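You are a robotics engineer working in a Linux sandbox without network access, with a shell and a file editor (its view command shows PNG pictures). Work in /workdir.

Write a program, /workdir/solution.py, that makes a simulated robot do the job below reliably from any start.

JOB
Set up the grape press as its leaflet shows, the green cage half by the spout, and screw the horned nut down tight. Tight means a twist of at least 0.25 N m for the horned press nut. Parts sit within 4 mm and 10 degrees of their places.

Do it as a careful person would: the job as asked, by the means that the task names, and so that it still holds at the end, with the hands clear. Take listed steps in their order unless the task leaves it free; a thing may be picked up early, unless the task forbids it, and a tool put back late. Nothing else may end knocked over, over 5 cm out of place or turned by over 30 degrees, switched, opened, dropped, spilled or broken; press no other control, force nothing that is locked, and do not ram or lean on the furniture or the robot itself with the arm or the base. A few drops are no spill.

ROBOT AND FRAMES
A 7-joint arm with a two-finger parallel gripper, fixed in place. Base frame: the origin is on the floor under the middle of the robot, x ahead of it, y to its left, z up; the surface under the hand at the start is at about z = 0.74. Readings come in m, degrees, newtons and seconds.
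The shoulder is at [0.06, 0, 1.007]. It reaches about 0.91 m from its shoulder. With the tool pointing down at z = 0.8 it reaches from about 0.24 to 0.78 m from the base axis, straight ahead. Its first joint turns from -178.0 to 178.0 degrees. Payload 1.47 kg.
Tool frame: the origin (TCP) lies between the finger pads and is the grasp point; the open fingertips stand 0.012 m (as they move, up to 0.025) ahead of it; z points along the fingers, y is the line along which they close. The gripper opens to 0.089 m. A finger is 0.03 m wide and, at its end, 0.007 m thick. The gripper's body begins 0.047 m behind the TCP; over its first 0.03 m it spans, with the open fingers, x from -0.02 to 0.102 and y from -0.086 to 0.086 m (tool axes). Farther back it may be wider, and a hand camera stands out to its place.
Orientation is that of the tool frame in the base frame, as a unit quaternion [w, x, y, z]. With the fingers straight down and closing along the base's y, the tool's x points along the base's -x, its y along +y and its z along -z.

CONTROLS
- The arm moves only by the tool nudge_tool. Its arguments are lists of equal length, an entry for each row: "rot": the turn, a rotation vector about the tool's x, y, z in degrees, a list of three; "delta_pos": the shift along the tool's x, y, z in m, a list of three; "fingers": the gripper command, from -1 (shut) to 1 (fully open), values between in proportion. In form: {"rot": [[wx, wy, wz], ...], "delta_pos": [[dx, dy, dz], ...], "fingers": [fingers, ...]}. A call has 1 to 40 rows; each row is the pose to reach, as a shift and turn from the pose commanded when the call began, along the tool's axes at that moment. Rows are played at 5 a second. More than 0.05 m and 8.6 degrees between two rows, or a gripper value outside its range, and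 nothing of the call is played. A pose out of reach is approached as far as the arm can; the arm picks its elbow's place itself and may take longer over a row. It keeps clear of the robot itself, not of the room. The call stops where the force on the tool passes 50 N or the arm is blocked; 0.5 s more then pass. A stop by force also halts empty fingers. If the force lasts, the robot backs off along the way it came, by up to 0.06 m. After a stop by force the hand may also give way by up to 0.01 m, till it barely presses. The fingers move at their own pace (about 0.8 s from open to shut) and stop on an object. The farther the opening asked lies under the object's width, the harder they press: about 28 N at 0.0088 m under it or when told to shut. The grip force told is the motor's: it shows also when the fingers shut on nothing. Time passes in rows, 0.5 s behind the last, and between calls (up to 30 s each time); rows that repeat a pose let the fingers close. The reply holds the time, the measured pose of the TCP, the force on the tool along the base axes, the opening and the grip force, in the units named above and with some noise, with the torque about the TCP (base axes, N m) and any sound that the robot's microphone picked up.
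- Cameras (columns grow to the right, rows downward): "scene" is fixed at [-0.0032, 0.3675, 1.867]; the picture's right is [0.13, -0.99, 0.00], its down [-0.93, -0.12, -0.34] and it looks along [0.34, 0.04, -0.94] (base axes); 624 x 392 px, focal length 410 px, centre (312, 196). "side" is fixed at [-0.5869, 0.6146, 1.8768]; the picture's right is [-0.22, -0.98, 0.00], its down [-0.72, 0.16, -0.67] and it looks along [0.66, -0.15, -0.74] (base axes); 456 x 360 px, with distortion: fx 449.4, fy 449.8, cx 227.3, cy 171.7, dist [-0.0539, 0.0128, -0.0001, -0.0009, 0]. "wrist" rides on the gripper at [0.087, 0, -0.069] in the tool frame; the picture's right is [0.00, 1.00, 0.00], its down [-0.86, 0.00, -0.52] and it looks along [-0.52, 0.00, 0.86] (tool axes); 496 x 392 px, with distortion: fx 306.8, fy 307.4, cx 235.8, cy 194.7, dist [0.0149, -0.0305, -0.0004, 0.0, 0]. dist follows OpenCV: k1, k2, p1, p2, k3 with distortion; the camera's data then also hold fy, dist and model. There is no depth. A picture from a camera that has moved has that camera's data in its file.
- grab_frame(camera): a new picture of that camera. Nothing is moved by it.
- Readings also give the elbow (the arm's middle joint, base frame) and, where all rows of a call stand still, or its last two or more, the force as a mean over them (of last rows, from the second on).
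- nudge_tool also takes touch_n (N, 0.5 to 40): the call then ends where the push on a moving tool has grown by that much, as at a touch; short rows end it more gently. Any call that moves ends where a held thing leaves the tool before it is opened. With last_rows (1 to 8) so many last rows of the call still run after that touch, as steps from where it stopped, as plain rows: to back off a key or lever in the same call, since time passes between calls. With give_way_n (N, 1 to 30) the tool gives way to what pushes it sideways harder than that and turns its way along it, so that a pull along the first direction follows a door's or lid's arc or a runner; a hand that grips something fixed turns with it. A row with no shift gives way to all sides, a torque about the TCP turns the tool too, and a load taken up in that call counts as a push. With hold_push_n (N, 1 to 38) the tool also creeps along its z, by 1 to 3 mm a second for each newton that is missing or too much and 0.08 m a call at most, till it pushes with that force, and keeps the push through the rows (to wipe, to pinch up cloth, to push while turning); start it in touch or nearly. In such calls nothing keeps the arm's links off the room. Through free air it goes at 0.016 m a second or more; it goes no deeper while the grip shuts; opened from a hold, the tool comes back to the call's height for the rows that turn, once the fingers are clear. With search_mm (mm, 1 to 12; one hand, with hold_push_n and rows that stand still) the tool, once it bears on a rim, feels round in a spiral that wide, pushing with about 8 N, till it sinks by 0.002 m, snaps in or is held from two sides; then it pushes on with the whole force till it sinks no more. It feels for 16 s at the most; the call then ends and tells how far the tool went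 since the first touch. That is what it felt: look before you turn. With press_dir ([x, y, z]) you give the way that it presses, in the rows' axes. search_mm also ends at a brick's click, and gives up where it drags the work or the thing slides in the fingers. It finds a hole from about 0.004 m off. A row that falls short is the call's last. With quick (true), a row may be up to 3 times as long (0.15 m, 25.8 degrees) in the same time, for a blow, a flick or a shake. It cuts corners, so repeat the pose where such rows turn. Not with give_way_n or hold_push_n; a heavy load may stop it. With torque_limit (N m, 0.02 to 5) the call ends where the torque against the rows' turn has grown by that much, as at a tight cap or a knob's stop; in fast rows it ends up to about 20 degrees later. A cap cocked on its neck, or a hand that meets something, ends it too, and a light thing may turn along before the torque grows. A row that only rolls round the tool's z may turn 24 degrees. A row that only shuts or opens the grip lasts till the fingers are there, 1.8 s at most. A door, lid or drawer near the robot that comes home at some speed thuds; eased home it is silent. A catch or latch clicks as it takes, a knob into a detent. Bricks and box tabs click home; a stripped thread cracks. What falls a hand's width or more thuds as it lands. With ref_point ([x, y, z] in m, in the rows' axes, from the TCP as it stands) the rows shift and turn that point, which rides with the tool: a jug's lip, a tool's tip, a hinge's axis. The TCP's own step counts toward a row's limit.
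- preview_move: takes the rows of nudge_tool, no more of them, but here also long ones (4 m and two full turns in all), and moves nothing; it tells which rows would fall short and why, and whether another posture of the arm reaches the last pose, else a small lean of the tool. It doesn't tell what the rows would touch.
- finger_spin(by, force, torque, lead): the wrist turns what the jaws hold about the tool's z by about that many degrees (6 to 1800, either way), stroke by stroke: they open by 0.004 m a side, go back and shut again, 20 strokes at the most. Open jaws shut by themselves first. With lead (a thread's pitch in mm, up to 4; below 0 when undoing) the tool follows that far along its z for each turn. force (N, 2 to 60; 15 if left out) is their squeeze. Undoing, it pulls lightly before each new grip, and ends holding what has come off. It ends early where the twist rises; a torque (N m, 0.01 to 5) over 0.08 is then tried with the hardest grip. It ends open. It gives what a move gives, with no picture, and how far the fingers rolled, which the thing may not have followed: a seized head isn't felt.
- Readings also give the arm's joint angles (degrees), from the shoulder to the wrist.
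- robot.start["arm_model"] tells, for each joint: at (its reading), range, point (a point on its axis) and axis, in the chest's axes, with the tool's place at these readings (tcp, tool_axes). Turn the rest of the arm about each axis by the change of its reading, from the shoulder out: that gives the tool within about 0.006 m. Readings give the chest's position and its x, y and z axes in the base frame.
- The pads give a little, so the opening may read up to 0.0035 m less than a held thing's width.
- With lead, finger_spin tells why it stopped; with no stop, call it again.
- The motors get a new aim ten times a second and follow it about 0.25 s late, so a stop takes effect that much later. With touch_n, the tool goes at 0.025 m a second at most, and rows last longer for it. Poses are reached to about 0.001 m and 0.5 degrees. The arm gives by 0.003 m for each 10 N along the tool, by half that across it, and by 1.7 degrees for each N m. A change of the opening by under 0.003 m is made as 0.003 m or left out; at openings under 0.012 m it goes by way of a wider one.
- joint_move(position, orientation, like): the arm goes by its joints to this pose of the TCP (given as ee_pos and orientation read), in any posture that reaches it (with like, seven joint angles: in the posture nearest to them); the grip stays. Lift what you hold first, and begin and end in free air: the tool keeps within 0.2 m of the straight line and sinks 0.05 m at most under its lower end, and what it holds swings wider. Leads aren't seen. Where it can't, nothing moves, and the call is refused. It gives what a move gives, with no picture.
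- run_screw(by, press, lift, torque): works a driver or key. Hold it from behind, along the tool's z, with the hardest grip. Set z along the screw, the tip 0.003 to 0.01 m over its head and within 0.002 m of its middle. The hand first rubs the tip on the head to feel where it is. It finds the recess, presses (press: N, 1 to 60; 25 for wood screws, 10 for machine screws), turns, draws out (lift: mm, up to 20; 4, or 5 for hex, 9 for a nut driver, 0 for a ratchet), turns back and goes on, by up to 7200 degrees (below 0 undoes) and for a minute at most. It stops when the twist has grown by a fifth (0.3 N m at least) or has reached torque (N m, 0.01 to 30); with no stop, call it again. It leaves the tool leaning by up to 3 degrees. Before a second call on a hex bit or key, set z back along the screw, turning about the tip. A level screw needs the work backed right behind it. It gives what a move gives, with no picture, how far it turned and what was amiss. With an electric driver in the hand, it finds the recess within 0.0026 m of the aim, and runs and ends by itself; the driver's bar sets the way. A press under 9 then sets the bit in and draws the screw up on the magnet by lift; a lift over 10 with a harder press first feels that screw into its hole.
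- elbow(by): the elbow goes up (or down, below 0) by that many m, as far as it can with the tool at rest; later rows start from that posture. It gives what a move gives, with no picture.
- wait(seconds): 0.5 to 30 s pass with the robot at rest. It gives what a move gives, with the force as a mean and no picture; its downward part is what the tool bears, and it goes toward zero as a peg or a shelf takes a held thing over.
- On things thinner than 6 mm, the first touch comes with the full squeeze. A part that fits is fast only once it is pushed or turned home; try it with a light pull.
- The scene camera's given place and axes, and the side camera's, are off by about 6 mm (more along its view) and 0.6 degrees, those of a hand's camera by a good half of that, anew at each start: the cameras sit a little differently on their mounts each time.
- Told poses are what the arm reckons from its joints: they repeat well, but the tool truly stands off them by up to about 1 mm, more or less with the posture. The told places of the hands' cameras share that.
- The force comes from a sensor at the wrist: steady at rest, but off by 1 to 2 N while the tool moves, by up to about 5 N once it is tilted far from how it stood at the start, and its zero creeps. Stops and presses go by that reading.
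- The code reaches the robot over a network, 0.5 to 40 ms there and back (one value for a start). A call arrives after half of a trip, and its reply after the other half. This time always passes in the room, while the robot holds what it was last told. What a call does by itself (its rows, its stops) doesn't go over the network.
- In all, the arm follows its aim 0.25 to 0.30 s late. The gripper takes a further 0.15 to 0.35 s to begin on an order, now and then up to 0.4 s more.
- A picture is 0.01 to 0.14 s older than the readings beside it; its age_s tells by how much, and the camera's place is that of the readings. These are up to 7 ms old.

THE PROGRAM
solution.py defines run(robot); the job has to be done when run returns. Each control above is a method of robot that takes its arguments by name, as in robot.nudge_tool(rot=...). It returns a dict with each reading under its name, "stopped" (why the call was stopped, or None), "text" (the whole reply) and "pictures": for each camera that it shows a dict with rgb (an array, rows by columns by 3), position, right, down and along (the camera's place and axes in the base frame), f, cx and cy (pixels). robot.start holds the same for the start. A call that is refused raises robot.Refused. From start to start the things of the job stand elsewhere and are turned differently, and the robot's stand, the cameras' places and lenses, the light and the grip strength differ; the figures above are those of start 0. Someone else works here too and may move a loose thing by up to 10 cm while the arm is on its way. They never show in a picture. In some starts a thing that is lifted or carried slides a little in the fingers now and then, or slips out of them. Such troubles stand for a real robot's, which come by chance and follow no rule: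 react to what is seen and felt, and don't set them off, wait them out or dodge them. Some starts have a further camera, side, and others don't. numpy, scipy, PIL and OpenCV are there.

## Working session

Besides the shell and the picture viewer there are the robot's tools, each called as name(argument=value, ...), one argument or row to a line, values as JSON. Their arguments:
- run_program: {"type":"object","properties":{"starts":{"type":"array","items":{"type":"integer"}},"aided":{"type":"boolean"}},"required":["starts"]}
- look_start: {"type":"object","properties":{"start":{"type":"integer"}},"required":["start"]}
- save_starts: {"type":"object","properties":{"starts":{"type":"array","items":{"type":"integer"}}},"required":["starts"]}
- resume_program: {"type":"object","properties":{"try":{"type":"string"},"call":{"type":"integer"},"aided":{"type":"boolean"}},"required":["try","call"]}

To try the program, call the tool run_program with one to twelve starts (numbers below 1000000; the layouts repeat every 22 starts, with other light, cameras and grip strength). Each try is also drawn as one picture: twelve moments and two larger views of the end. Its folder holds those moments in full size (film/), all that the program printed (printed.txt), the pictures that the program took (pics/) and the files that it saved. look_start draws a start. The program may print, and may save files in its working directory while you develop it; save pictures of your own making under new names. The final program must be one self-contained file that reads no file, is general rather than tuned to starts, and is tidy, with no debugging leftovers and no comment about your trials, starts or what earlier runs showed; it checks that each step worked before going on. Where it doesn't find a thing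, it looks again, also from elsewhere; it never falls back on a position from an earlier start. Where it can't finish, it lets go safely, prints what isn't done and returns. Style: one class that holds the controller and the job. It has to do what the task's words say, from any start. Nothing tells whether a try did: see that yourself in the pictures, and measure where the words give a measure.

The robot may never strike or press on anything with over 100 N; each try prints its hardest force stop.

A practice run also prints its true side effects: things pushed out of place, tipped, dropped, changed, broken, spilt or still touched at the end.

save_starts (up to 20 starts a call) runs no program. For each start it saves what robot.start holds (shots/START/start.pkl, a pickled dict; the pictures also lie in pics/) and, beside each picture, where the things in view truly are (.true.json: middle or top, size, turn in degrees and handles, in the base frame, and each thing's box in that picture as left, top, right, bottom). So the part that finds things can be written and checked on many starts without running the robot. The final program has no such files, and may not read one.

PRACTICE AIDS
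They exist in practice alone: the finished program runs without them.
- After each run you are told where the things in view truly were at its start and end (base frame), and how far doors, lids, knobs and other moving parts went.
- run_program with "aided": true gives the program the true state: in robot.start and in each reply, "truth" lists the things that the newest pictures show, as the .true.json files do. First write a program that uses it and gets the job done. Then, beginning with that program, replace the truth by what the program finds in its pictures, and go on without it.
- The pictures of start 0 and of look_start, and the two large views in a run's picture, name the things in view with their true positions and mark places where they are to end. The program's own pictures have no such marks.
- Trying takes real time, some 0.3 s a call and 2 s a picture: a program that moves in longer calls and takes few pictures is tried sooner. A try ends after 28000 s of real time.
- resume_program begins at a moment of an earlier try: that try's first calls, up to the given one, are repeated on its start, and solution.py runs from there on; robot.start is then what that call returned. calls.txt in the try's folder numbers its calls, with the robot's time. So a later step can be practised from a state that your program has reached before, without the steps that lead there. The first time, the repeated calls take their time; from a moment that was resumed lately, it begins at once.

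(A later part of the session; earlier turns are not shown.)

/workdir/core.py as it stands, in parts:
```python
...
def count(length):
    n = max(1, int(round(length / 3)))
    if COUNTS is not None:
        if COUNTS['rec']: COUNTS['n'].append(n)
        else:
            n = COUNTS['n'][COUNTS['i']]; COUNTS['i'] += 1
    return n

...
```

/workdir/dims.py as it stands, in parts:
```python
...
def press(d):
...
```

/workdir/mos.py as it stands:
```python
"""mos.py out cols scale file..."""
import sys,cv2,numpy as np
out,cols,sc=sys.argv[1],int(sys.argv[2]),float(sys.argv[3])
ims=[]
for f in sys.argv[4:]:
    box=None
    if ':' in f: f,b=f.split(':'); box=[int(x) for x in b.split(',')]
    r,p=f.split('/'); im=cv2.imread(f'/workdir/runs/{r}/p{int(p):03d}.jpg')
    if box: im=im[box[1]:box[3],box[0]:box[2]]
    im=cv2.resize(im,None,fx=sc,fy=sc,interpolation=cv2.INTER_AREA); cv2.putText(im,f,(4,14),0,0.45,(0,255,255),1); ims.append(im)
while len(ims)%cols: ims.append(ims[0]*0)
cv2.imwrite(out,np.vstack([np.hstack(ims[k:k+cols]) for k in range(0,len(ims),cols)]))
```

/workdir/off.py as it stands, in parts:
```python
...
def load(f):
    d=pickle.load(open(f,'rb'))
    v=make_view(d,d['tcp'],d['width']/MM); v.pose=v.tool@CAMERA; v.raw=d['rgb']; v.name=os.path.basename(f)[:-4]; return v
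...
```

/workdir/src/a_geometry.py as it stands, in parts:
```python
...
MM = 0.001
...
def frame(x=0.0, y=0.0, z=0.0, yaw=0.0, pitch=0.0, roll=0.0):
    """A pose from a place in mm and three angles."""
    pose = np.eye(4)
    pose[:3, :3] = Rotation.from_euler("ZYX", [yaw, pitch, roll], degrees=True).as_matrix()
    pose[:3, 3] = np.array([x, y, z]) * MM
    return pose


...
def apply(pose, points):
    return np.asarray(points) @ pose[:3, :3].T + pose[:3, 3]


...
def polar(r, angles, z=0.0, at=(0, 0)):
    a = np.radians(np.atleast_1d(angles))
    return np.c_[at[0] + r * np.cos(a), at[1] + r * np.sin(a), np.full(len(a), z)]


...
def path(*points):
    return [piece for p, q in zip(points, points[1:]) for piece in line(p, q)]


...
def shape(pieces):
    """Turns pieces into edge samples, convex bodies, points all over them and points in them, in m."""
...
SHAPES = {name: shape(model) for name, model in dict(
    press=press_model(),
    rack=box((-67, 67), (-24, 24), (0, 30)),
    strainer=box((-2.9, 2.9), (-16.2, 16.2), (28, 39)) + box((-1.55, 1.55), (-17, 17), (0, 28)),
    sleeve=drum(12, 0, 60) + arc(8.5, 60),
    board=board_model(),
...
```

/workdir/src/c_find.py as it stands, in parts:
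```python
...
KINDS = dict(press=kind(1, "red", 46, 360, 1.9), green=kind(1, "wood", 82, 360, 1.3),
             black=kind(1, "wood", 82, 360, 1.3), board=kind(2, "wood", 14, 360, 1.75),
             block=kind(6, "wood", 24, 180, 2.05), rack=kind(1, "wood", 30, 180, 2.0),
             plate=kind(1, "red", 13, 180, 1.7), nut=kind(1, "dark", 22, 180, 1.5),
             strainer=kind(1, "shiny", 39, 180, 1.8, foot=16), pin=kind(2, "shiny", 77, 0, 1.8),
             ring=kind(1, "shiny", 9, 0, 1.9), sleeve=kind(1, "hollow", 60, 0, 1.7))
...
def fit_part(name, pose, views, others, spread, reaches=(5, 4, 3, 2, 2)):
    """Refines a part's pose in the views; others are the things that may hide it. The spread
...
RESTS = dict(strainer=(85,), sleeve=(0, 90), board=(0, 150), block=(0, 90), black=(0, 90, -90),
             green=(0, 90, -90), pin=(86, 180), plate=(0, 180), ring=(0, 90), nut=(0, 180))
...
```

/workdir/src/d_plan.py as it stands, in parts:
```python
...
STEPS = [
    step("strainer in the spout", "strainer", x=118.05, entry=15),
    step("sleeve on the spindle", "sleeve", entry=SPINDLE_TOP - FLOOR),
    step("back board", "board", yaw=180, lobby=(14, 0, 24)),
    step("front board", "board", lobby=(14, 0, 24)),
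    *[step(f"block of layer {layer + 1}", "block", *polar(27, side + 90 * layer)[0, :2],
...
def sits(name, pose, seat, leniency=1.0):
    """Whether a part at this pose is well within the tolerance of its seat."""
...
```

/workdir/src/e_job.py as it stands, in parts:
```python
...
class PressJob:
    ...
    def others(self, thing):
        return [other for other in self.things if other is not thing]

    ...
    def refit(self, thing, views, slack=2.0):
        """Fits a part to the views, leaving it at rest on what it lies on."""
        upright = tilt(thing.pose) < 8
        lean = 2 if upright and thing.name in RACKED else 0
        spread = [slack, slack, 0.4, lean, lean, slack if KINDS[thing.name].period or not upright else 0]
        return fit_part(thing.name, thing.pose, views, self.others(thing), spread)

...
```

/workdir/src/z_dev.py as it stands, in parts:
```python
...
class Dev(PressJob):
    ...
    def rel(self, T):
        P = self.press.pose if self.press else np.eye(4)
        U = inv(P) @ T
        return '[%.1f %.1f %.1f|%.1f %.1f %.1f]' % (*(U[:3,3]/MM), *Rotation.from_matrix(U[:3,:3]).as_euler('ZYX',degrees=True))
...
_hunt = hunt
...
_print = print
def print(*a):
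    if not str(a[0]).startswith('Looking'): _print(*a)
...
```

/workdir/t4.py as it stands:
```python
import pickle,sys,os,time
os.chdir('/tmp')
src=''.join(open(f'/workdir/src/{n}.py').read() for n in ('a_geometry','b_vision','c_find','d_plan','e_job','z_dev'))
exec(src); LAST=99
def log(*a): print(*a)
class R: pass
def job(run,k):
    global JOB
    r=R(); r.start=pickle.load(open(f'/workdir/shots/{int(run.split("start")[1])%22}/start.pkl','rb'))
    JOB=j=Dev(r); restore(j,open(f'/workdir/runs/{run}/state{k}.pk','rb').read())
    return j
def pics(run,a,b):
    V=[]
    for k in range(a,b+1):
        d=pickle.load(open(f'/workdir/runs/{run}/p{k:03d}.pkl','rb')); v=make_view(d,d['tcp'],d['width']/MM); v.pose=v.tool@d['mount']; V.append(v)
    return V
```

```bash
cd /workdir && awk '/=== step 14 after/{f=1} /=== step 15 after/{f=0} f' runs/042_start47/log.txt | grep -v "^> " | cut -c1-210 | head -48; awk '/=== step 10 after/{f=1} /=== step 11 after/{f=0} f' runs/042_start41/log.txt | grep -v "^> " | cut -c1-210 | head -30; awk '/=== step 3 after/{f=1} /=== step 4 after/{f=0} f' runs/042_start45/log.txt | grep -v "^> " | cut -c1-210 | head -24
```

```text
=== step 14 after call 517
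  plan plate [186.5 -209.9 0.0|-98.7 0.0 0.0] lean 0 app None pads [0. 0. 5.] [0. 0.] tcp 24.5 open 62 cost 4.2 seat [0.0 0.0 122.2|-90.0 0.0 0.0]
  pic 96
  refit plate 0.82 n199 [ 0.93 -0.98 -0.09  0.    0.   -0.1 ] -> [186.5 -208.5 -0.1|-98.8 0.0 0.0]
  527 nudge4 t1033.1 [186.8 -208.2 24.7|-98.8 0.0 -180.0] F[0.4, -0.4, 0.0] w47.9 
  pic 97
  grasp plate 0.64 n171 [ 0.19 -0.3   0.02  0.02  0.01  0.01]
  way 29 186,-208,21 193,-211,21 179,-195,21 151,-163,21 113,-122,71 71,-77,142 32,-35,202 0,0,203
  pic 98
  fits [ 0.57 ] press 0.77 n277 [-0.11 -0.02  0.    0.    0.    0.  ] inhand [ 0.1 -0.1  0.1  0.1  0.1 -0. ] -> held [-0.1 0.4 203.1|-90.2 0.0 -0.1]
! put: the plate slipped out of the fingers
! fit_in: the plate slipped out of the fingers
=== step r after call 539
  pic 99
  pic 100
  pic 101
  pic 102
  hunt plate 0.90 (0.78; next 0.21) at [-0.6 0.0 130.9|-89.8 0.2 179.5] pics 102 centre [-0. -0.]
  refit sleeve 0.13 n12 [-1.11 -0.54  0.03  0.    0.    0.  ] -> [0.1 -1.2 36.1|-44.8 0.0 0.0]
  refit board 0.39 n201 [-0.51 -0.15 -0.08  0.    0.   -0.03] -> [-0.0 0.6 35.8|-179.5 0.0 0.0]
  hunt board 0.15 (0.39; next 0.08) at [-0.1 0.8 34.0|-179.2 1.5 0.7] pics 102 centre [ 0. -0.]
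  refit board 0.38 n165 [ 0.56  0.42 -0.05  0.    0.   -0.75] -> [-0.7 0.4 35.9|-0.9 0.0 0.0]
  hunt board 0.08 (0.25; next 0.03) at [-1.0 -20.0 94.1|-152.1 -2.8 -3.9] pics 102 centre [ 0. -0.]
  refit block 0.42 n113 [0.33 0.15 0.01 0.   0.   0.81] -> [-0.6 29.2 50.2|176.7 0.0 0.0]
  hunt block 0.21 (0.42; next 0.13) at [-46.2 -4.6 61.9|-91.0 0.9 1.9] pics 102 centre [ 0. -0.]
  refit block 0.52 n118 [0.22 0.3  0.   0.   0.   0.16] -> [-1.3 -29.6 50.1|3.9 0.0 0.0]
  refit block 0.52 n220 [ 0.35  0.38 -0.11  0.    0.   -0.07] -> [-27.0 -1.6 74.0|-90.3 0.0 0.0]
  to do 3
  (check_seated took 47.6s cpu)
# now plate[-0.6 0.0 130.9|-89.8 0.2 179.5] todo 3
  (recover took 61.4s cpu)
=== step 14 after call 556
  plan plate [-0.6 0.0 130.9|-89.8 0.2 179.5] lean 45 app None pads [0. 0. 5.] [180. -45.] tcp -16.1 open 62 cost -1.0 seat [120.0 -189.7 40.6|90.0 75.0 0.0]
  (plan took 23.9s cpu)
  pic 103
  refit plate 0.82 n54 [ 0.06 -0.16 -0.15  0.    0.   -0.02] -> [-0.5 0.2 130.7|-89.8 0.2 179.5]
  565 nudge4 t1126.1 [-0.6 6.1 147.3|90.5 44.8 -179.5] F[0.0, -0.3, 0.1] w47.9 
  pic 104
  grasp plate 0.41 n83 [-0.3   0.33  0.14 -0.06 -0.1   0.01]
  way 34 0,0,224 11,-24,225 28,-55,205 48,-85,171 64,-108,115 83,-135,66 101,-162,61 119,-189,61
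  570 nudge39 t1137.9 [119.8 -207.2 63.0|89.7 -60.0 -179.6] F[-0.3, 0.9, -3.7] w47.9 
  pic 105
  fits [ 0.38 ] press 0.65 n208 [-0.02 -0.09 -0.06  0.    0.    0.  ] inhand [-0.1 -0.   1.8 -0.   1.3  0.1] -> held [119.8 -188.7 61.1|90.7 73.7 0.9]
  573 nudge3 t1140.2 [120.6 -207.9 55.0|89.7 -58.9 -179.6] F[-0.5, 0.7, -3.6] w47.9 touch_n=6 
  574 nudge4 t1141.5 [119.5 -208.0 47.1|89.7 -58.9 -179.6] F[0.0, 0.8, -3.5] w47.9 touch_n=6 
  575 nudge1 t1142.3 [119.6 -208.1 47.3|89.7 -58.9 -179.6] F[-0.3, 0.8, -3.4] w47.9 touch_n=8 
  576 nudge15 t1145.0 [120.4 -207.9 43.3|90.0 -58.9 -179.8] F[-0.3, 0.8, -3.4] w47.9 touch_n=3 STOP stopped in row 11: the force on the tool changed by as much 
  pic 106
=== step 10 after call 417
  plan black [-132.4 -317.2 0.0|9.0 0.0 0.0] lean 15 app None pads [76.5  0.  72. ] [90. 15.] tcp 84.5 open 25 cost 2.9 seat [-0.0 -0.0 36.2|180.0 0.0 0.0]
  pic 81
  refit black 0.74 n372 [ 0.24 -0.39 -0.16  0.    0.    0.01] -> [-132.3 -316.7 -0.2|9.0 0.0 0.0]
  428 nudge4 t848.7 [-57.4 -301.3 85.3|99.2 15.2 -180.0] F[0.8, -0.7, -0.3] w13.3 
  pic 82
  grasp black 0.54 n319 [-1.3   0.08 -0.03  0.27  0.01 -0.22]
  way 45 -132,-317,21 -130,-315,21 -135,-280,21 -141,-237,33 -130,-173,41 -105,-110,160 -66,-49,198 -8,0,72
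  pic 83
  fits [ 0.54 ] press 0.60 n169 [-0.38  0.25 -0.14  0.    0.    0.  ] inhand [-0.8  1.   1.5  0.3 -0.1  0. ] -> held [-8.5 -0.7 73.0|179.8 -0.1 -0.0]
  440 nudge15 t874.3 [-75.3 -6.2 121.3|-90.2 15.0 179.8] F[0.7, -1.3, -0.6] w13.3 touch_n=3 STOP stopped in row 12: the force on the tool changed by as much 
  pic 84
  fits [ 0.44 ] press 0.64 n152 [-0.53 -0.01 -0.08  0.    0.    0.  ] inhand [-0.7  1.   1.4  0.3 -0.2 -0.2] -> held [-0.1 -1.9 36.0|179.9 -0.0 -0.1]
  pic 85
  refit black 0.74 n323 [-0.82  1.15 -0.29  0.    0.   -0.08] -> [-0.3 -3.4 35.9|179.9 0.0 0.0]
! fit_in: the black cage half does not sit well
=== step r after call 448
  pic 86
  pic 87
  pic 88
  pic 89
  refit board 0.40 n221 [ 0.32 -0.31 -0.09  0.    0.   -0.15] -> [-0.6 0.1 35.7|179.9 0.0 0.0]
  hunt board 0.15 (0.41; next 0.04) at [-0.7 0.1 34.9|179.8 -0.2 0.5] pics 89 centre [-0. -0.]
  refit block 0.49 n89 [ 0.26  0.12  0.03  0.    0.   -0.01] -> [-0.9 29.0 50.2|176.0 0.0 0.0]
  refit block 0.37 n135 [ 0.1  -0.05  0.01  0.    0.   -0.33] -> [-1.2 -28.3 50.1|-176.2 0.0 0.0]
  hunt block 0.31 (0.45; next 0.24) at [-8.2 27.0 119.4|-179.9 0.3 -9.2] pics 89 centre [-0. -0.]
  to do 7
  (check_seated took 30.1s cpu)
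# now todo 7
  (recover took 30.9s cpu)
=== step 3 after call 141
  plan board [-54.2 381.9 0.0|-172.4 0.0 0.0] lean 16 app None pads [42.   0.  29.5] [60. 16.] tcp 43.7 open 31.6 cost 3.7 seat [-0.0 -0.0 36.2|0.0 0.0 0.0]
  pic 31
  refit board 0.76 n213 [-0.1  -0.46 -0.39  0.    0.    0.07] -> [-53.8 382.2 -0.4|-172.4 0.0 0.0]
  153 nudge4 t309.6 [-97.1 373.4 43.6|-112.3 15.9 179.9] F[0.5, 0.9, 0.9] w17.6 
  pic 32
  grasp board 0.56 n158 [-0.24 -0.5   0.1  -0.14 -0.08  0.16]
  way 49 -53,382,21 -62,361,21 -45,308,21 -14,220,51 11,126,69 26,50,92 28,6,84 13,0,117
  pic 33
  fits [ 0.31 ] press 0.77 n284 [-0.12 -0.62  0.04  0.    0.    0.  ] inhand [ 9.3 -1.  -2.9  0.6 -1.5 -4.1] -> held [17.2 5.5 118.3|3.8 2.0 0.0]
  pic 34
  fits [ 0.32 ] press 0.64 n286 [ 0.19 -0.9   0.47  0.    0.    0.  ] inhand [ 9.5 -1.  -3.1  0.5 -1.4 -3.8] -> held [13.9 0.7 59.7|-0.3 0.2 -0.2]
  166 nudge11 t334.2 [42.3 -5.0 86.0|55.9 14.8 178.8] F[-0.8, 0.5, 3.8] w17.6 touch_n=6 
  168 nudge19 t338.0 [40.4 -4.5 81.3|55.8 14.7 178.6] F[0.4, 0.8, 1.7] w17.6 touch_n=3 STOP stopped in row 11: the force on the tool changed by as much 
  pic 35
  fits [ 0.45 ] press 0.74 n268 [ 0.04 -1.05  0.28  0.    0.    0.  ] inhand [ 6.9 -1.  -1.6  2.1 -2.9 -2.4] -> held [-1.3 -0.3 38.8|-2.1 2.0 -0.8]
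  pic 36
  fits [ 0.45 ] press 0.70 n287 [ 0.1  -0.81  0.25  0.    0.    0.  ] inhand [ 6.7 -1.  -0.9  2.2 -2.8 -2.6] -> held [-1.5 -0.4 60.0|-2.0 2.0 -0.7]
  178 nudge15 t351.4 [41.2 -2.4 81.4|57.7 13.1 177.2] F[0.3, 0.6, 0.1] w17.6 touch_n=3 STOP stopped in row 10: the force on the tool changed by as much 
  pic 37
  fits [ 0.45 ] press 0.73 n284 [ 0.01 -1.15  0.42  0.    0.    0.  ] inhand [ 6.8 -1.  -1.3  2.4 -4.3 -2.6] -> held [0.1 0.1 38.7|0.1 1.0 -1.2]
! put: the board did not go down to its seat
! fit_in: the board did not go down to its seat
=== step r after call 182
```

```bash
cd /workdir && cat t13.py | head -20; python3 mos.py /tmp/m.png 3 0.8 042_start47/99:200,100,800,600 042_start47/100:200,100,800,600 042_start47/101:200,100,800,600 042_start45/32:200,200,800,700 042_start45/33:200,200,800,700 042_start45/35:200,200,800,700
```

```text
exec(open('/workdir/t4.py').read())
def crop(v,name,pose,r=55,things=[]):
    back=inv(v.pose); im=_draw(v,[(SHAPES[name],back@pose,[(t.shape,back@t.pose) for t in things])],3)
    u=(project(v,apply(back@pose,[SHAPES[name].middle]))[0]*3).astype(int); u=np.clip(u,0,[1487,1175]); R=3*r
    return cv2.resize(np.pad(im,((R,R),(R,R),(0,0)))[u[1]:u[1]+2*R,u[0]:u[0]+2*R],(300,300),interpolation=cv2.INTER_AREA)
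if __name__=='__main__':
    j=job('032_start15','c181'); P=j.press.pose
    a=[crop(v,'board',P@frame(-93,63,63,147,55,180),80,[j.press]) for v in pics('032_start15',41,44)]
    j=job('032_start14','c722'); P=j.press.pose
    b=[crop(v,'pin',P@frame(243.5,-12.8,3.1,174.8,86,0)) for v in pics('032_start14',138,141)]
    cv2.imwrite('/workdir/v/a.png',np.vstack([np.hstack(a),np.hstack(b)]))
```

View /tmp/m.png

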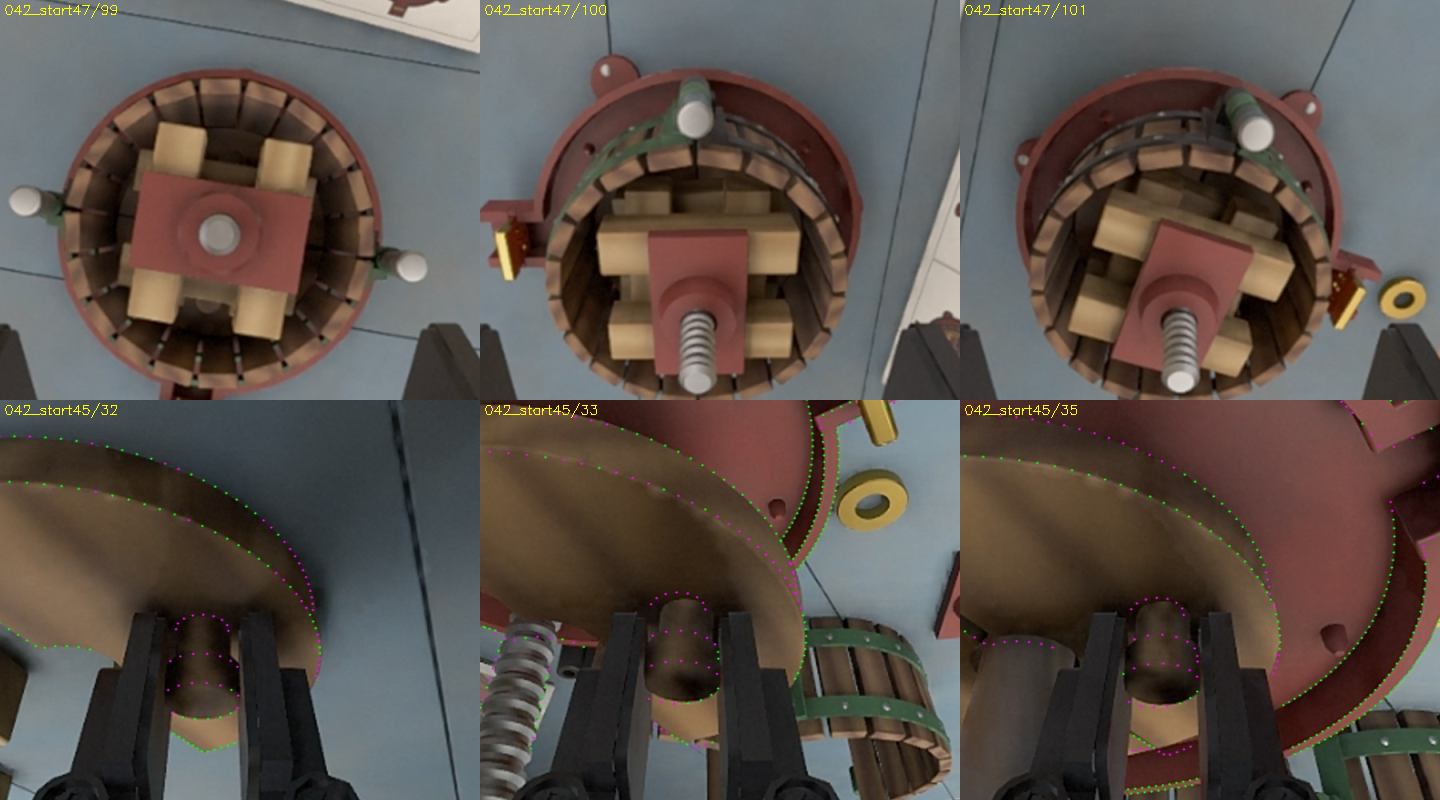

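```bash
cd /workdir && cat > t23.py <<'E'
exec(open('/workdir/t4.py').read())
import re,glob
for run in ['042_start47','040_start36','033_start19','041_start25','041_start26','041_start38']:
    for l in open(f'/workdir/runs/{run}/log.txt'):
        m=re.match(r'  hunt plate .* pics (\d+) centre \[(.*)\]',l)
        if not m: continue
        n=int(m.group(1)); c=[float(x) for x in m.group(2).split()]
        j=job(run,'14'); V=pics(run,n-3,n); th=[t for t in j.things if t.name!='plate']
        F=_hunt('plate',V,th,apply(j.press.pose,np.r_[c,0]*MM),[j.press.pose@STEPS[14].seat])
        up=next(f for f in F if f.pose[2,2]>0); dn=next(f for f in F if f.pose[2,2]<0)
        _print(run,n,f'up {up.proof:.2f} {up.mean:.2f} n{up.count.sum()}',j.rel(up.pose),f'down {dn.proof:.2f} {dn.mean:.2f} n{dn.count.sum()}',j.rel(dn.pose))
E
python3 t23.py
```

```text
042_start47 102 up 0.68 0.66 n770 [-0.7 0.1 121.9|90.2 -0.1 0.3] down 0.89 0.78 n461 [-0.6 0.0 130.9|90.2 -0.1 -179.5]
042_start47 111 up 0.69 0.47 n890 [119.8 -235.5 10.7|-90.3 0.1 -0.1] down 1.24 0.78 n518 [119.8 -235.5 19.8|-90.3 0.2 179.8]
042_start47 120 up 1.23 0.82 n905 [120.2 -219.0 -0.0|-90.2 -0.0 -0.2] down 0.49 0.89 n562 [120.3 -219.0 8.9|-90.3 0.2 178.5]
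040_start36 98 up 0.75 0.52 n901 [180.3 -209.9 10.7|179.9 -0.1 -0.0] down 1.27 0.83 n534 [180.4 -209.9 19.7|179.9 -0.1 180.0]
040_start36 107 up 1.31 0.87 n901 [182.5 -210.3 -0.4|-179.5 -0.2 -0.0] down 0.52 0.92 n534 [182.5 -210.3 8.5|-179.5 -0.3 179.8]
033_start19 206 up 0.73 0.51 n934 [-15.5 -224.9 11.4|-74.0 0.4 -0.9] down 1.31 0.81 n568 [-15.4 -224.9 20.4|-74.0 0.3 178.9]
041_start25 105 up 1.30 0.88 n915 [177.1 -196.8 -0.1|-96.1 -0.0 -0.2] down 0.54 0.92 n548 [177.2 -196.8 8.8|-96.1 0.1 179.5]
041_start26 97 up 1.29 0.84 n910 [201.3 -239.9 0.1|-94.5 0.0 -0.4] down 0.52 0.87 n541 [201.5 -239.9 9.0|-94.5 -0.1 179.0]
041_start38 101 up 1.22 0.82 n841 [101.2 -121.5 0.4|-154.8 -0.3 0.1] down 0.54 0.89 n472 [101.3 -121.5 9.4|-154.8 -0.5 -179.9]
```

```bash
cd /workdir && cat > t24.py <<'E'
exec(open('/workdir/t4.py').read())
import re,glob
rows=[]
def nudged(j,thing,views):
    starts=[thing.pose@frame(x,y,0,yaw) for x,y in [(0,0),*polar(6,range(0,360,60))[:,:2]] for yaw in ((0,8,-8) if KINDS[thing.name].period else (0,))]
    return [fit_part(thing.name,p,views,j.others(thing),[3,3,.4,0,0,3*bool(KINDS[thing.name].period)]) for p in starts]
for d in sorted(glob.glob('/workdir/runs/042_*'))[int(sys.argv[1])::2]:
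    run=os.path.basename(d); L=open(d+'/log.txt').read().split('\n'); rel=False
    j=job(run,'0'); leaf=[t for t in j.things if t.name=='leaflet']
    for l in L:
        if l.startswith('=== step'): k=l.split()[2]; rel=False
        if l.startswith('> release') and k!='r': rel=True
        if rel and l.startswith('  pic'):
            n=int(l.split()[1]); rel=False
            s=pickle.load(open(f'{d}/p{n:03d}.pkl','rb')); V=pics(run,n,n)
            j.things=[Bag(name=a,pose=p,shape=SHAPES[a],task=None) for a,p in s['things'] if a!='leaflet']
            for t in j.things[:-1]:
                if t.name in RESTS and norm((t.pose-j.press.pose)[:2,3])<.125 and t.pose[2,3]>j.table+.03:
                    f=PressJob.refit(j,t,V); share=f.count.sum()/len(t.shape.edges)
                    row=dict(run=run,k=k,n=n,name=t.name,pose=j.rel(t.pose),mean=f.mean,count=f.count.sum(),share=share,sits=sits(t.name,f.pose,t.pose))
                    if f.count.sum()>20 and (f.mean<.5 or not row['sits']):
                        t0=time.time(); F=nudged(j,t,V); g=max(F,key=lambda g:g.mean*min(1,g.count.sum()/f.count.sum()))
                        row.update(alt=g.mean,altn=g.count.sum(),altpose=j.rel(g.pose),altsits=sits(t.name,g.pose,t.pose),dt=time.time()-t0)
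                    rows.append(row)
pickle.dump(rows,open(f'/tmp/rows{sys.argv[1]}.pk','wb'))
E
export OMP_NUM_THREADS=1 OPENBLAS_NUM_THREADS=1; (timeout 560 python3 t24.py 0 &  timeout 560 python3 t24.py 1; wait); cat > /tmp/r.py <<'E'
import pickle,numpy as np
R=pickle.load(open('/tmp/rows0.pk','rb'))+pickle.load(open('/tmp/rows1.pk','rb'))
for name in sorted({r['name'] for r in R}):
    S=[r for r in R if r['name']==name and r['count']>20]
    if S: print(name,len(S),'mean pct',np.percentile([r['mean'] for r in S],[0,5,25,50]).round(2),'alts',sum('alt' in r for r in S),'dt',np.mean([r.get('dt',0) for r in S]).round(2))
A=sorted([r for r in R if 'alt' in r and not r['altsits']],key=lambda r:r['mean']-r['alt'])
print(len(A))
for r in A[:25]: print(r['run'],r['k'],r['n'],r['name'],r['pose'],f"{r['mean']:.2f} n{r['count']} -> {r['alt']:.2f} n{r['altn']}",r['altpose'])
E
python3 /tmp/r.py
```

```text
black 75 mean pct [0.24 0.53 0.61 0.66] alts 3 dt 0.02
block 649 mean pct [0.09 0.3  0.48 0.62] alts 189 dt 0.1
board 274 mean pct [0.16 0.34 0.49 0.61] alts 73 dt 0.1
green 62 mean pct [0.5  0.63 0.68 0.71] alts 1 dt 0.01
pin 62 mean pct [0.6  0.62 0.68 0.74] alts 0 dt 0.0
plate 24 mean pct [0.61 0.66 0.73 0.75] alts 0 dt 0.0
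ring 12 mean pct [0.38 0.41 0.45 0.51] alts 6 dt 0.06
sleeve 111 mean pct [0.42 0.55 0.68 0.75] alts 4 dt 0.0
strainer 184 mean pct [0.41 0.54 0.63 0.7 ] alts 3 dt 0.0
114
042_start49 15 126 block [-1.2 28.5 50.1|176.1 0.0 0.0] 0.09 n43 -> 0.62 n29 [3.7 32.7 50.1|169.1 0.0 0.0]
042_start49 6 56 block [-1.2 28.5 50.1|176.1 0.0 0.0] 0.18 n76 -> 0.68 n82 [-5.3 22.2 50.1|-171.1 0.0 0.0]
042_start49 9 82 block [-1.2 28.5 50.1|176.1 0.0 0.0] 0.11 n47 -> 0.55 n42 [2.2 22.6 50.1|-172.2 0.0 0.0]
042_start49 15 126 block [-1.1 -28.7 50.1|-176.0 0.0 0.0] 0.26 n25 -> 0.65 n19 [4.8 -28.3 50.1|176.5 0.0 0.0]
042_start49 8 77 block [-1.2 28.5 50.1|176.1 0.0 0.0] 0.14 n58 -> 0.53 n36 [3.3 23.5 50.1|-171.7 0.0 0.0]
042_start49 10 87 block [-1.2 28.5 50.1|176.1 0.0 0.0] 0.17 n21 -> 0.53 n12 [-6.1 21.9 50.1|-176.8 0.0 0.0]
042_start45 11 93 board [-0.5 0.7 35.7|-179.8 0.0 0.0] 0.48 n23 -> 0.80 n24 [-3.7 -1.1 35.7|179.6 0.0 0.0]
042_start48 15 102 block [0.4 29.0 50.1|-3.8 0.0 0.0] 0.24 n39 -> 0.57 n29 [4.1 32.8 50.1|-10.4 0.0 0.0]
042_start49 7 67 block [-1.2 28.5 50.1|176.1 0.0 0.0] 0.22 n43 -> 0.52 n44 [-5.5 24.6 50.1|-174.2 0.0 0.0]
042_start54 15 116 block [-0.8 29.2 50.1|176.3 0.0 0.0] 0.27 n42 -> 0.57 n25 [3.7 32.9 50.1|169.1 0.0 0.0]
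042_start49 14 115 block [-1.2 28.5 50.1|176.1 0.0 0.0] 0.13 n27 -> 0.42 n26 [-5.6 26.1 50.1|-175.2 0.0 0.0]
042_start49 12 102 board [-0.6 0.2 35.9|-179.9 0.0 0.0] 0.39 n36 -> 0.64 n27 [2.1 -2.7 35.9|-174.1 0.0 0.0]
042_start54 15 116 block [0.8 -28.1 50.3|176.3 0.0 0.0] 0.39 n21 -> 0.64 n29 [4.4 -33.3 50.3|171.5 0.0 0.0]
042_start49 16 131 block [-1.2 28.5 50.1|176.1 0.0 0.0] 0.19 n30 -> 0.42 n40 [1.6 37.7 50.1|176.9 0.0 0.0]
042_start45 10 87 block [-0.9 -29.4 50.1|-176.5 0.0 0.0] 0.32 n38 -> 0.54 n31 [-7.3 -29.4 50.1|-176.0 0.0 0.0]
042_start54 16 121 block [0.8 -28.1 50.3|176.3 0.0 0.0] 0.24 n33 -> 0.45 n22 [3.8 -33.3 50.3|176.7 0.0 0.0]
042_start54 16 121 block [-0.8 29.2 50.1|176.3 0.0 0.0] 0.44 n28 -> 0.65 n23 [2.3 33.3 50.1|177.0 0.0 0.0]
042_start49 9 82 block [-1.1 -28.7 50.1|-176.0 0.0 0.0] 0.18 n53 -> 0.36 n54 [0.6 -33.9 50.0|-176.2 0.0 0.0]
042_start44 15 103 block [0.2 28.5 50.1|-4.1 0.0 0.0] 0.31 n42 -> 0.50 n28 [4.2 31.9 50.1|-10.9 0.0 0.0]
042_start41 15 122 block [-0.7 28.9 50.1|176.1 0.0 0.0] 0.24 n41 -> 0.42 n36 [2.7 32.0 50.1|176.9 0.0 0.0]
042_start47 16 135 block [-0.9 -29.6 50.1|3.7 0.0 0.0] 0.33 n31 -> 0.51 n25 [-7.5 -37.9 50.1|14.1 0.0 0.0]
042_start49 11 97 block [-1.2 28.5 50.1|176.1 0.0 0.0] 0.17 n42 -> 0.35 n42 [-5.0 23.6 50.1|-174.4 0.0 0.0]
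042_start47 16 135 block [-0.3 29.0 50.2|175.9 0.0 0.0] 0.42 n28 -> 0.59 n26 [3.9 33.8 50.2|-174.6 0.0 0.0]
042_start41 16 127 block [-0.7 28.9 50.1|176.1 0.0 0.0] 0.38 n31 -> 0.55 n25 [5.9 30.4 50.1|-177.4 0.0 0.0]
042_start42 15 105 block [-0.9 -29.0 50.0|-175.9 0.0 0.0] 0.37 n33 -> 0.54 n26 [6.4 -28.8 50.0|177.0 0.0 0.0]
```

```bash
cd /workdir && cat >> /tmp/r.py <<'E'
print('----')
for r in [r for r in A if min(r['count'],r['altn'])>=45 and (r['alt']>.5 or r['alt']>r['mean']+.12)][:25]: print(r['run'],r['k'],r['n'],r['name'],r['pose'],f"{r['mean']:.2f} n{r['count']} {r['sits']} -> {r['alt']:.2f} n{r['altn']}",r['altpose'])
import collections
C=collections.defaultdict(list)
for r in R:
    if r['name'] in('block','board'): C[r['k'],r['name'],round(float(r['pose'].split()[2].split('|')[0])/12)].append(r['count'])
for k in sorted(C,key=lambda k:(int(k[0]),k[1:])):
    if int(k[0])<12: print(k,np.percentile(C[k],[0,25,50]).round(),end='; ')
E
python3 /tmp/r.py | sed -n '/----/,$p'
```

```text
----
042_start49 6 56 block [-1.2 28.5 50.1|176.1 0.0 0.0] 0.18 n76 True -> 0.68 n82 [-5.3 22.2 50.1|-171.1 0.0 0.0]
042_start49 9 82 block [-1.1 -28.7 50.1|-176.0 0.0 0.0] 0.18 n53 True -> 0.36 n54 [0.6 -33.9 50.0|-176.2 0.0 0.0]
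042_start48 14 97 block [27.1 1.1 74.0|89.7 0.0 0.0] 0.45 n53 True -> 0.55 n50 [32.3 4.4 74.0|85.0 0.0 0.0]
042_start45 3 49 strainer [117.2 -1.0 36.2|180.0 0.9 0.0] 0.49 n80 True -> 0.60 n81 [121.8 0.4 36.3|180.0 0.9 0.0]
042_start51 3 41 strainer [115.8 0.3 36.2|179.5 0.4 0.5] 0.41 n80 True -> 0.51 n81 [121.4 0.5 36.2|179.8 0.4 0.5]
042_start49 9 82 board [-0.6 0.2 35.9|-179.9 0.0 0.0] 0.41 n166 True -> 0.50 n166 [-0.8 -2.7 35.9|-176.7 0.0 0.0]
042_start48 14 97 board [0.1 1.1 35.9|-0.1 0.0 0.0] 0.44 n73 True -> 0.53 n62 [6.3 0.4 35.9|-7.6 0.0 0.0]
042_start51 11 85 block [27.2 -1.8 74.0|-89.8 0.0 0.0] 0.44 n62 True -> 0.51 n68 [27.1 -6.3 74.0|-89.7 0.0 0.0]
042_start41 14 117 block [-27.6 -1.1 74.1|-89.9 0.0 0.0] 0.46 n53 True -> 0.51 n51 [-27.6 3.0 74.1|-90.3 0.0 0.0]
042_start43 7 57 block [-0.6 -28.6 50.1|-176.4 0.0 0.0] 0.48 n92 True -> 0.51 n96 [-9.0 -28.7 50.0|179.2 0.0 0.0]
042_start46 14 94 block [27.0 1.1 74.1|89.7 0.0 0.0] 0.48 n50 True -> 0.51 n54 [31.9 4.3 74.1|85.8 0.0 0.0]
042_start48 14 97 block [-27.5 -1.2 74.1|90.1 0.0 0.0] 0.47 n53 True -> 0.50 n51 [-27.6 3.0 74.1|89.8 0.0 0.0]
042_start49 7 67 board [-0.6 0.2 35.9|-179.9 0.0 0.0] 0.53 n90 False -> 0.54 n90 [-0.4 -2.5 36.0|-177.3 0.0 0.0]
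042_start49 8 77 board [-0.6 0.2 35.9|-179.9 0.0 0.0] 0.52 n158 False -> 0.53 n158 [-0.5 -2.5 35.9|-178.0 0.0 0.0]
042_start49 6 56 board [-0.6 0.2 35.9|-179.9 0.0 0.0] 0.55 n124 False -> 0.55 n124 [-0.5 -2.5 35.9|-177.2 0.0 0.0]
('3', 'board', 3) [145. 152. 158.]; ('4', 'board', 3) [107. 111. 134.]; ('5', 'block', 4) [107. 108. 109.]; ('5', 'board', 3) [ 84.  89. 118.]; ('6', 'block', 4) [70. 74. 92.]; ('6', 'board', 3) [ 95. 116. 124.]; ('7', 'block', 4) [38. 40. 65.]; ('7', 'block', 6) [112. 115. 118.]; ('7', 'board', 3) [ 88. 102. 105.]; ('8', 'block', 4) [41. 48. 54.]; ('8', 'block', 6) [85. 87. 97.]; ('8', 'board', 3) [29. 34. 71.]; ('9', 'block', 4) [ 3. 46. 48.]; ('9', 'block', 6) [49. 50. 56.]; ('9', 'block', 8) [ 86. 119. 122.]; ('9', 'board', 3) [23. 26. 46.]; ('10', 'block', 4) [ 0. 32. 41.]; ('10', 'block', 6) [ 0. 53. 57.]; ('10', 'block', 8) [  0. 121. 124.]; ('10', 'board', 3) [ 0. 12. 28.]; ('11', 'block', 4) [37. 40. 41.]; ('11', 'block', 6) [54. 56. 61.]; ('11', 'block', 8) [121. 124. 132.]; ('11', 'board', 3) [21. 23. 38.]; 
```

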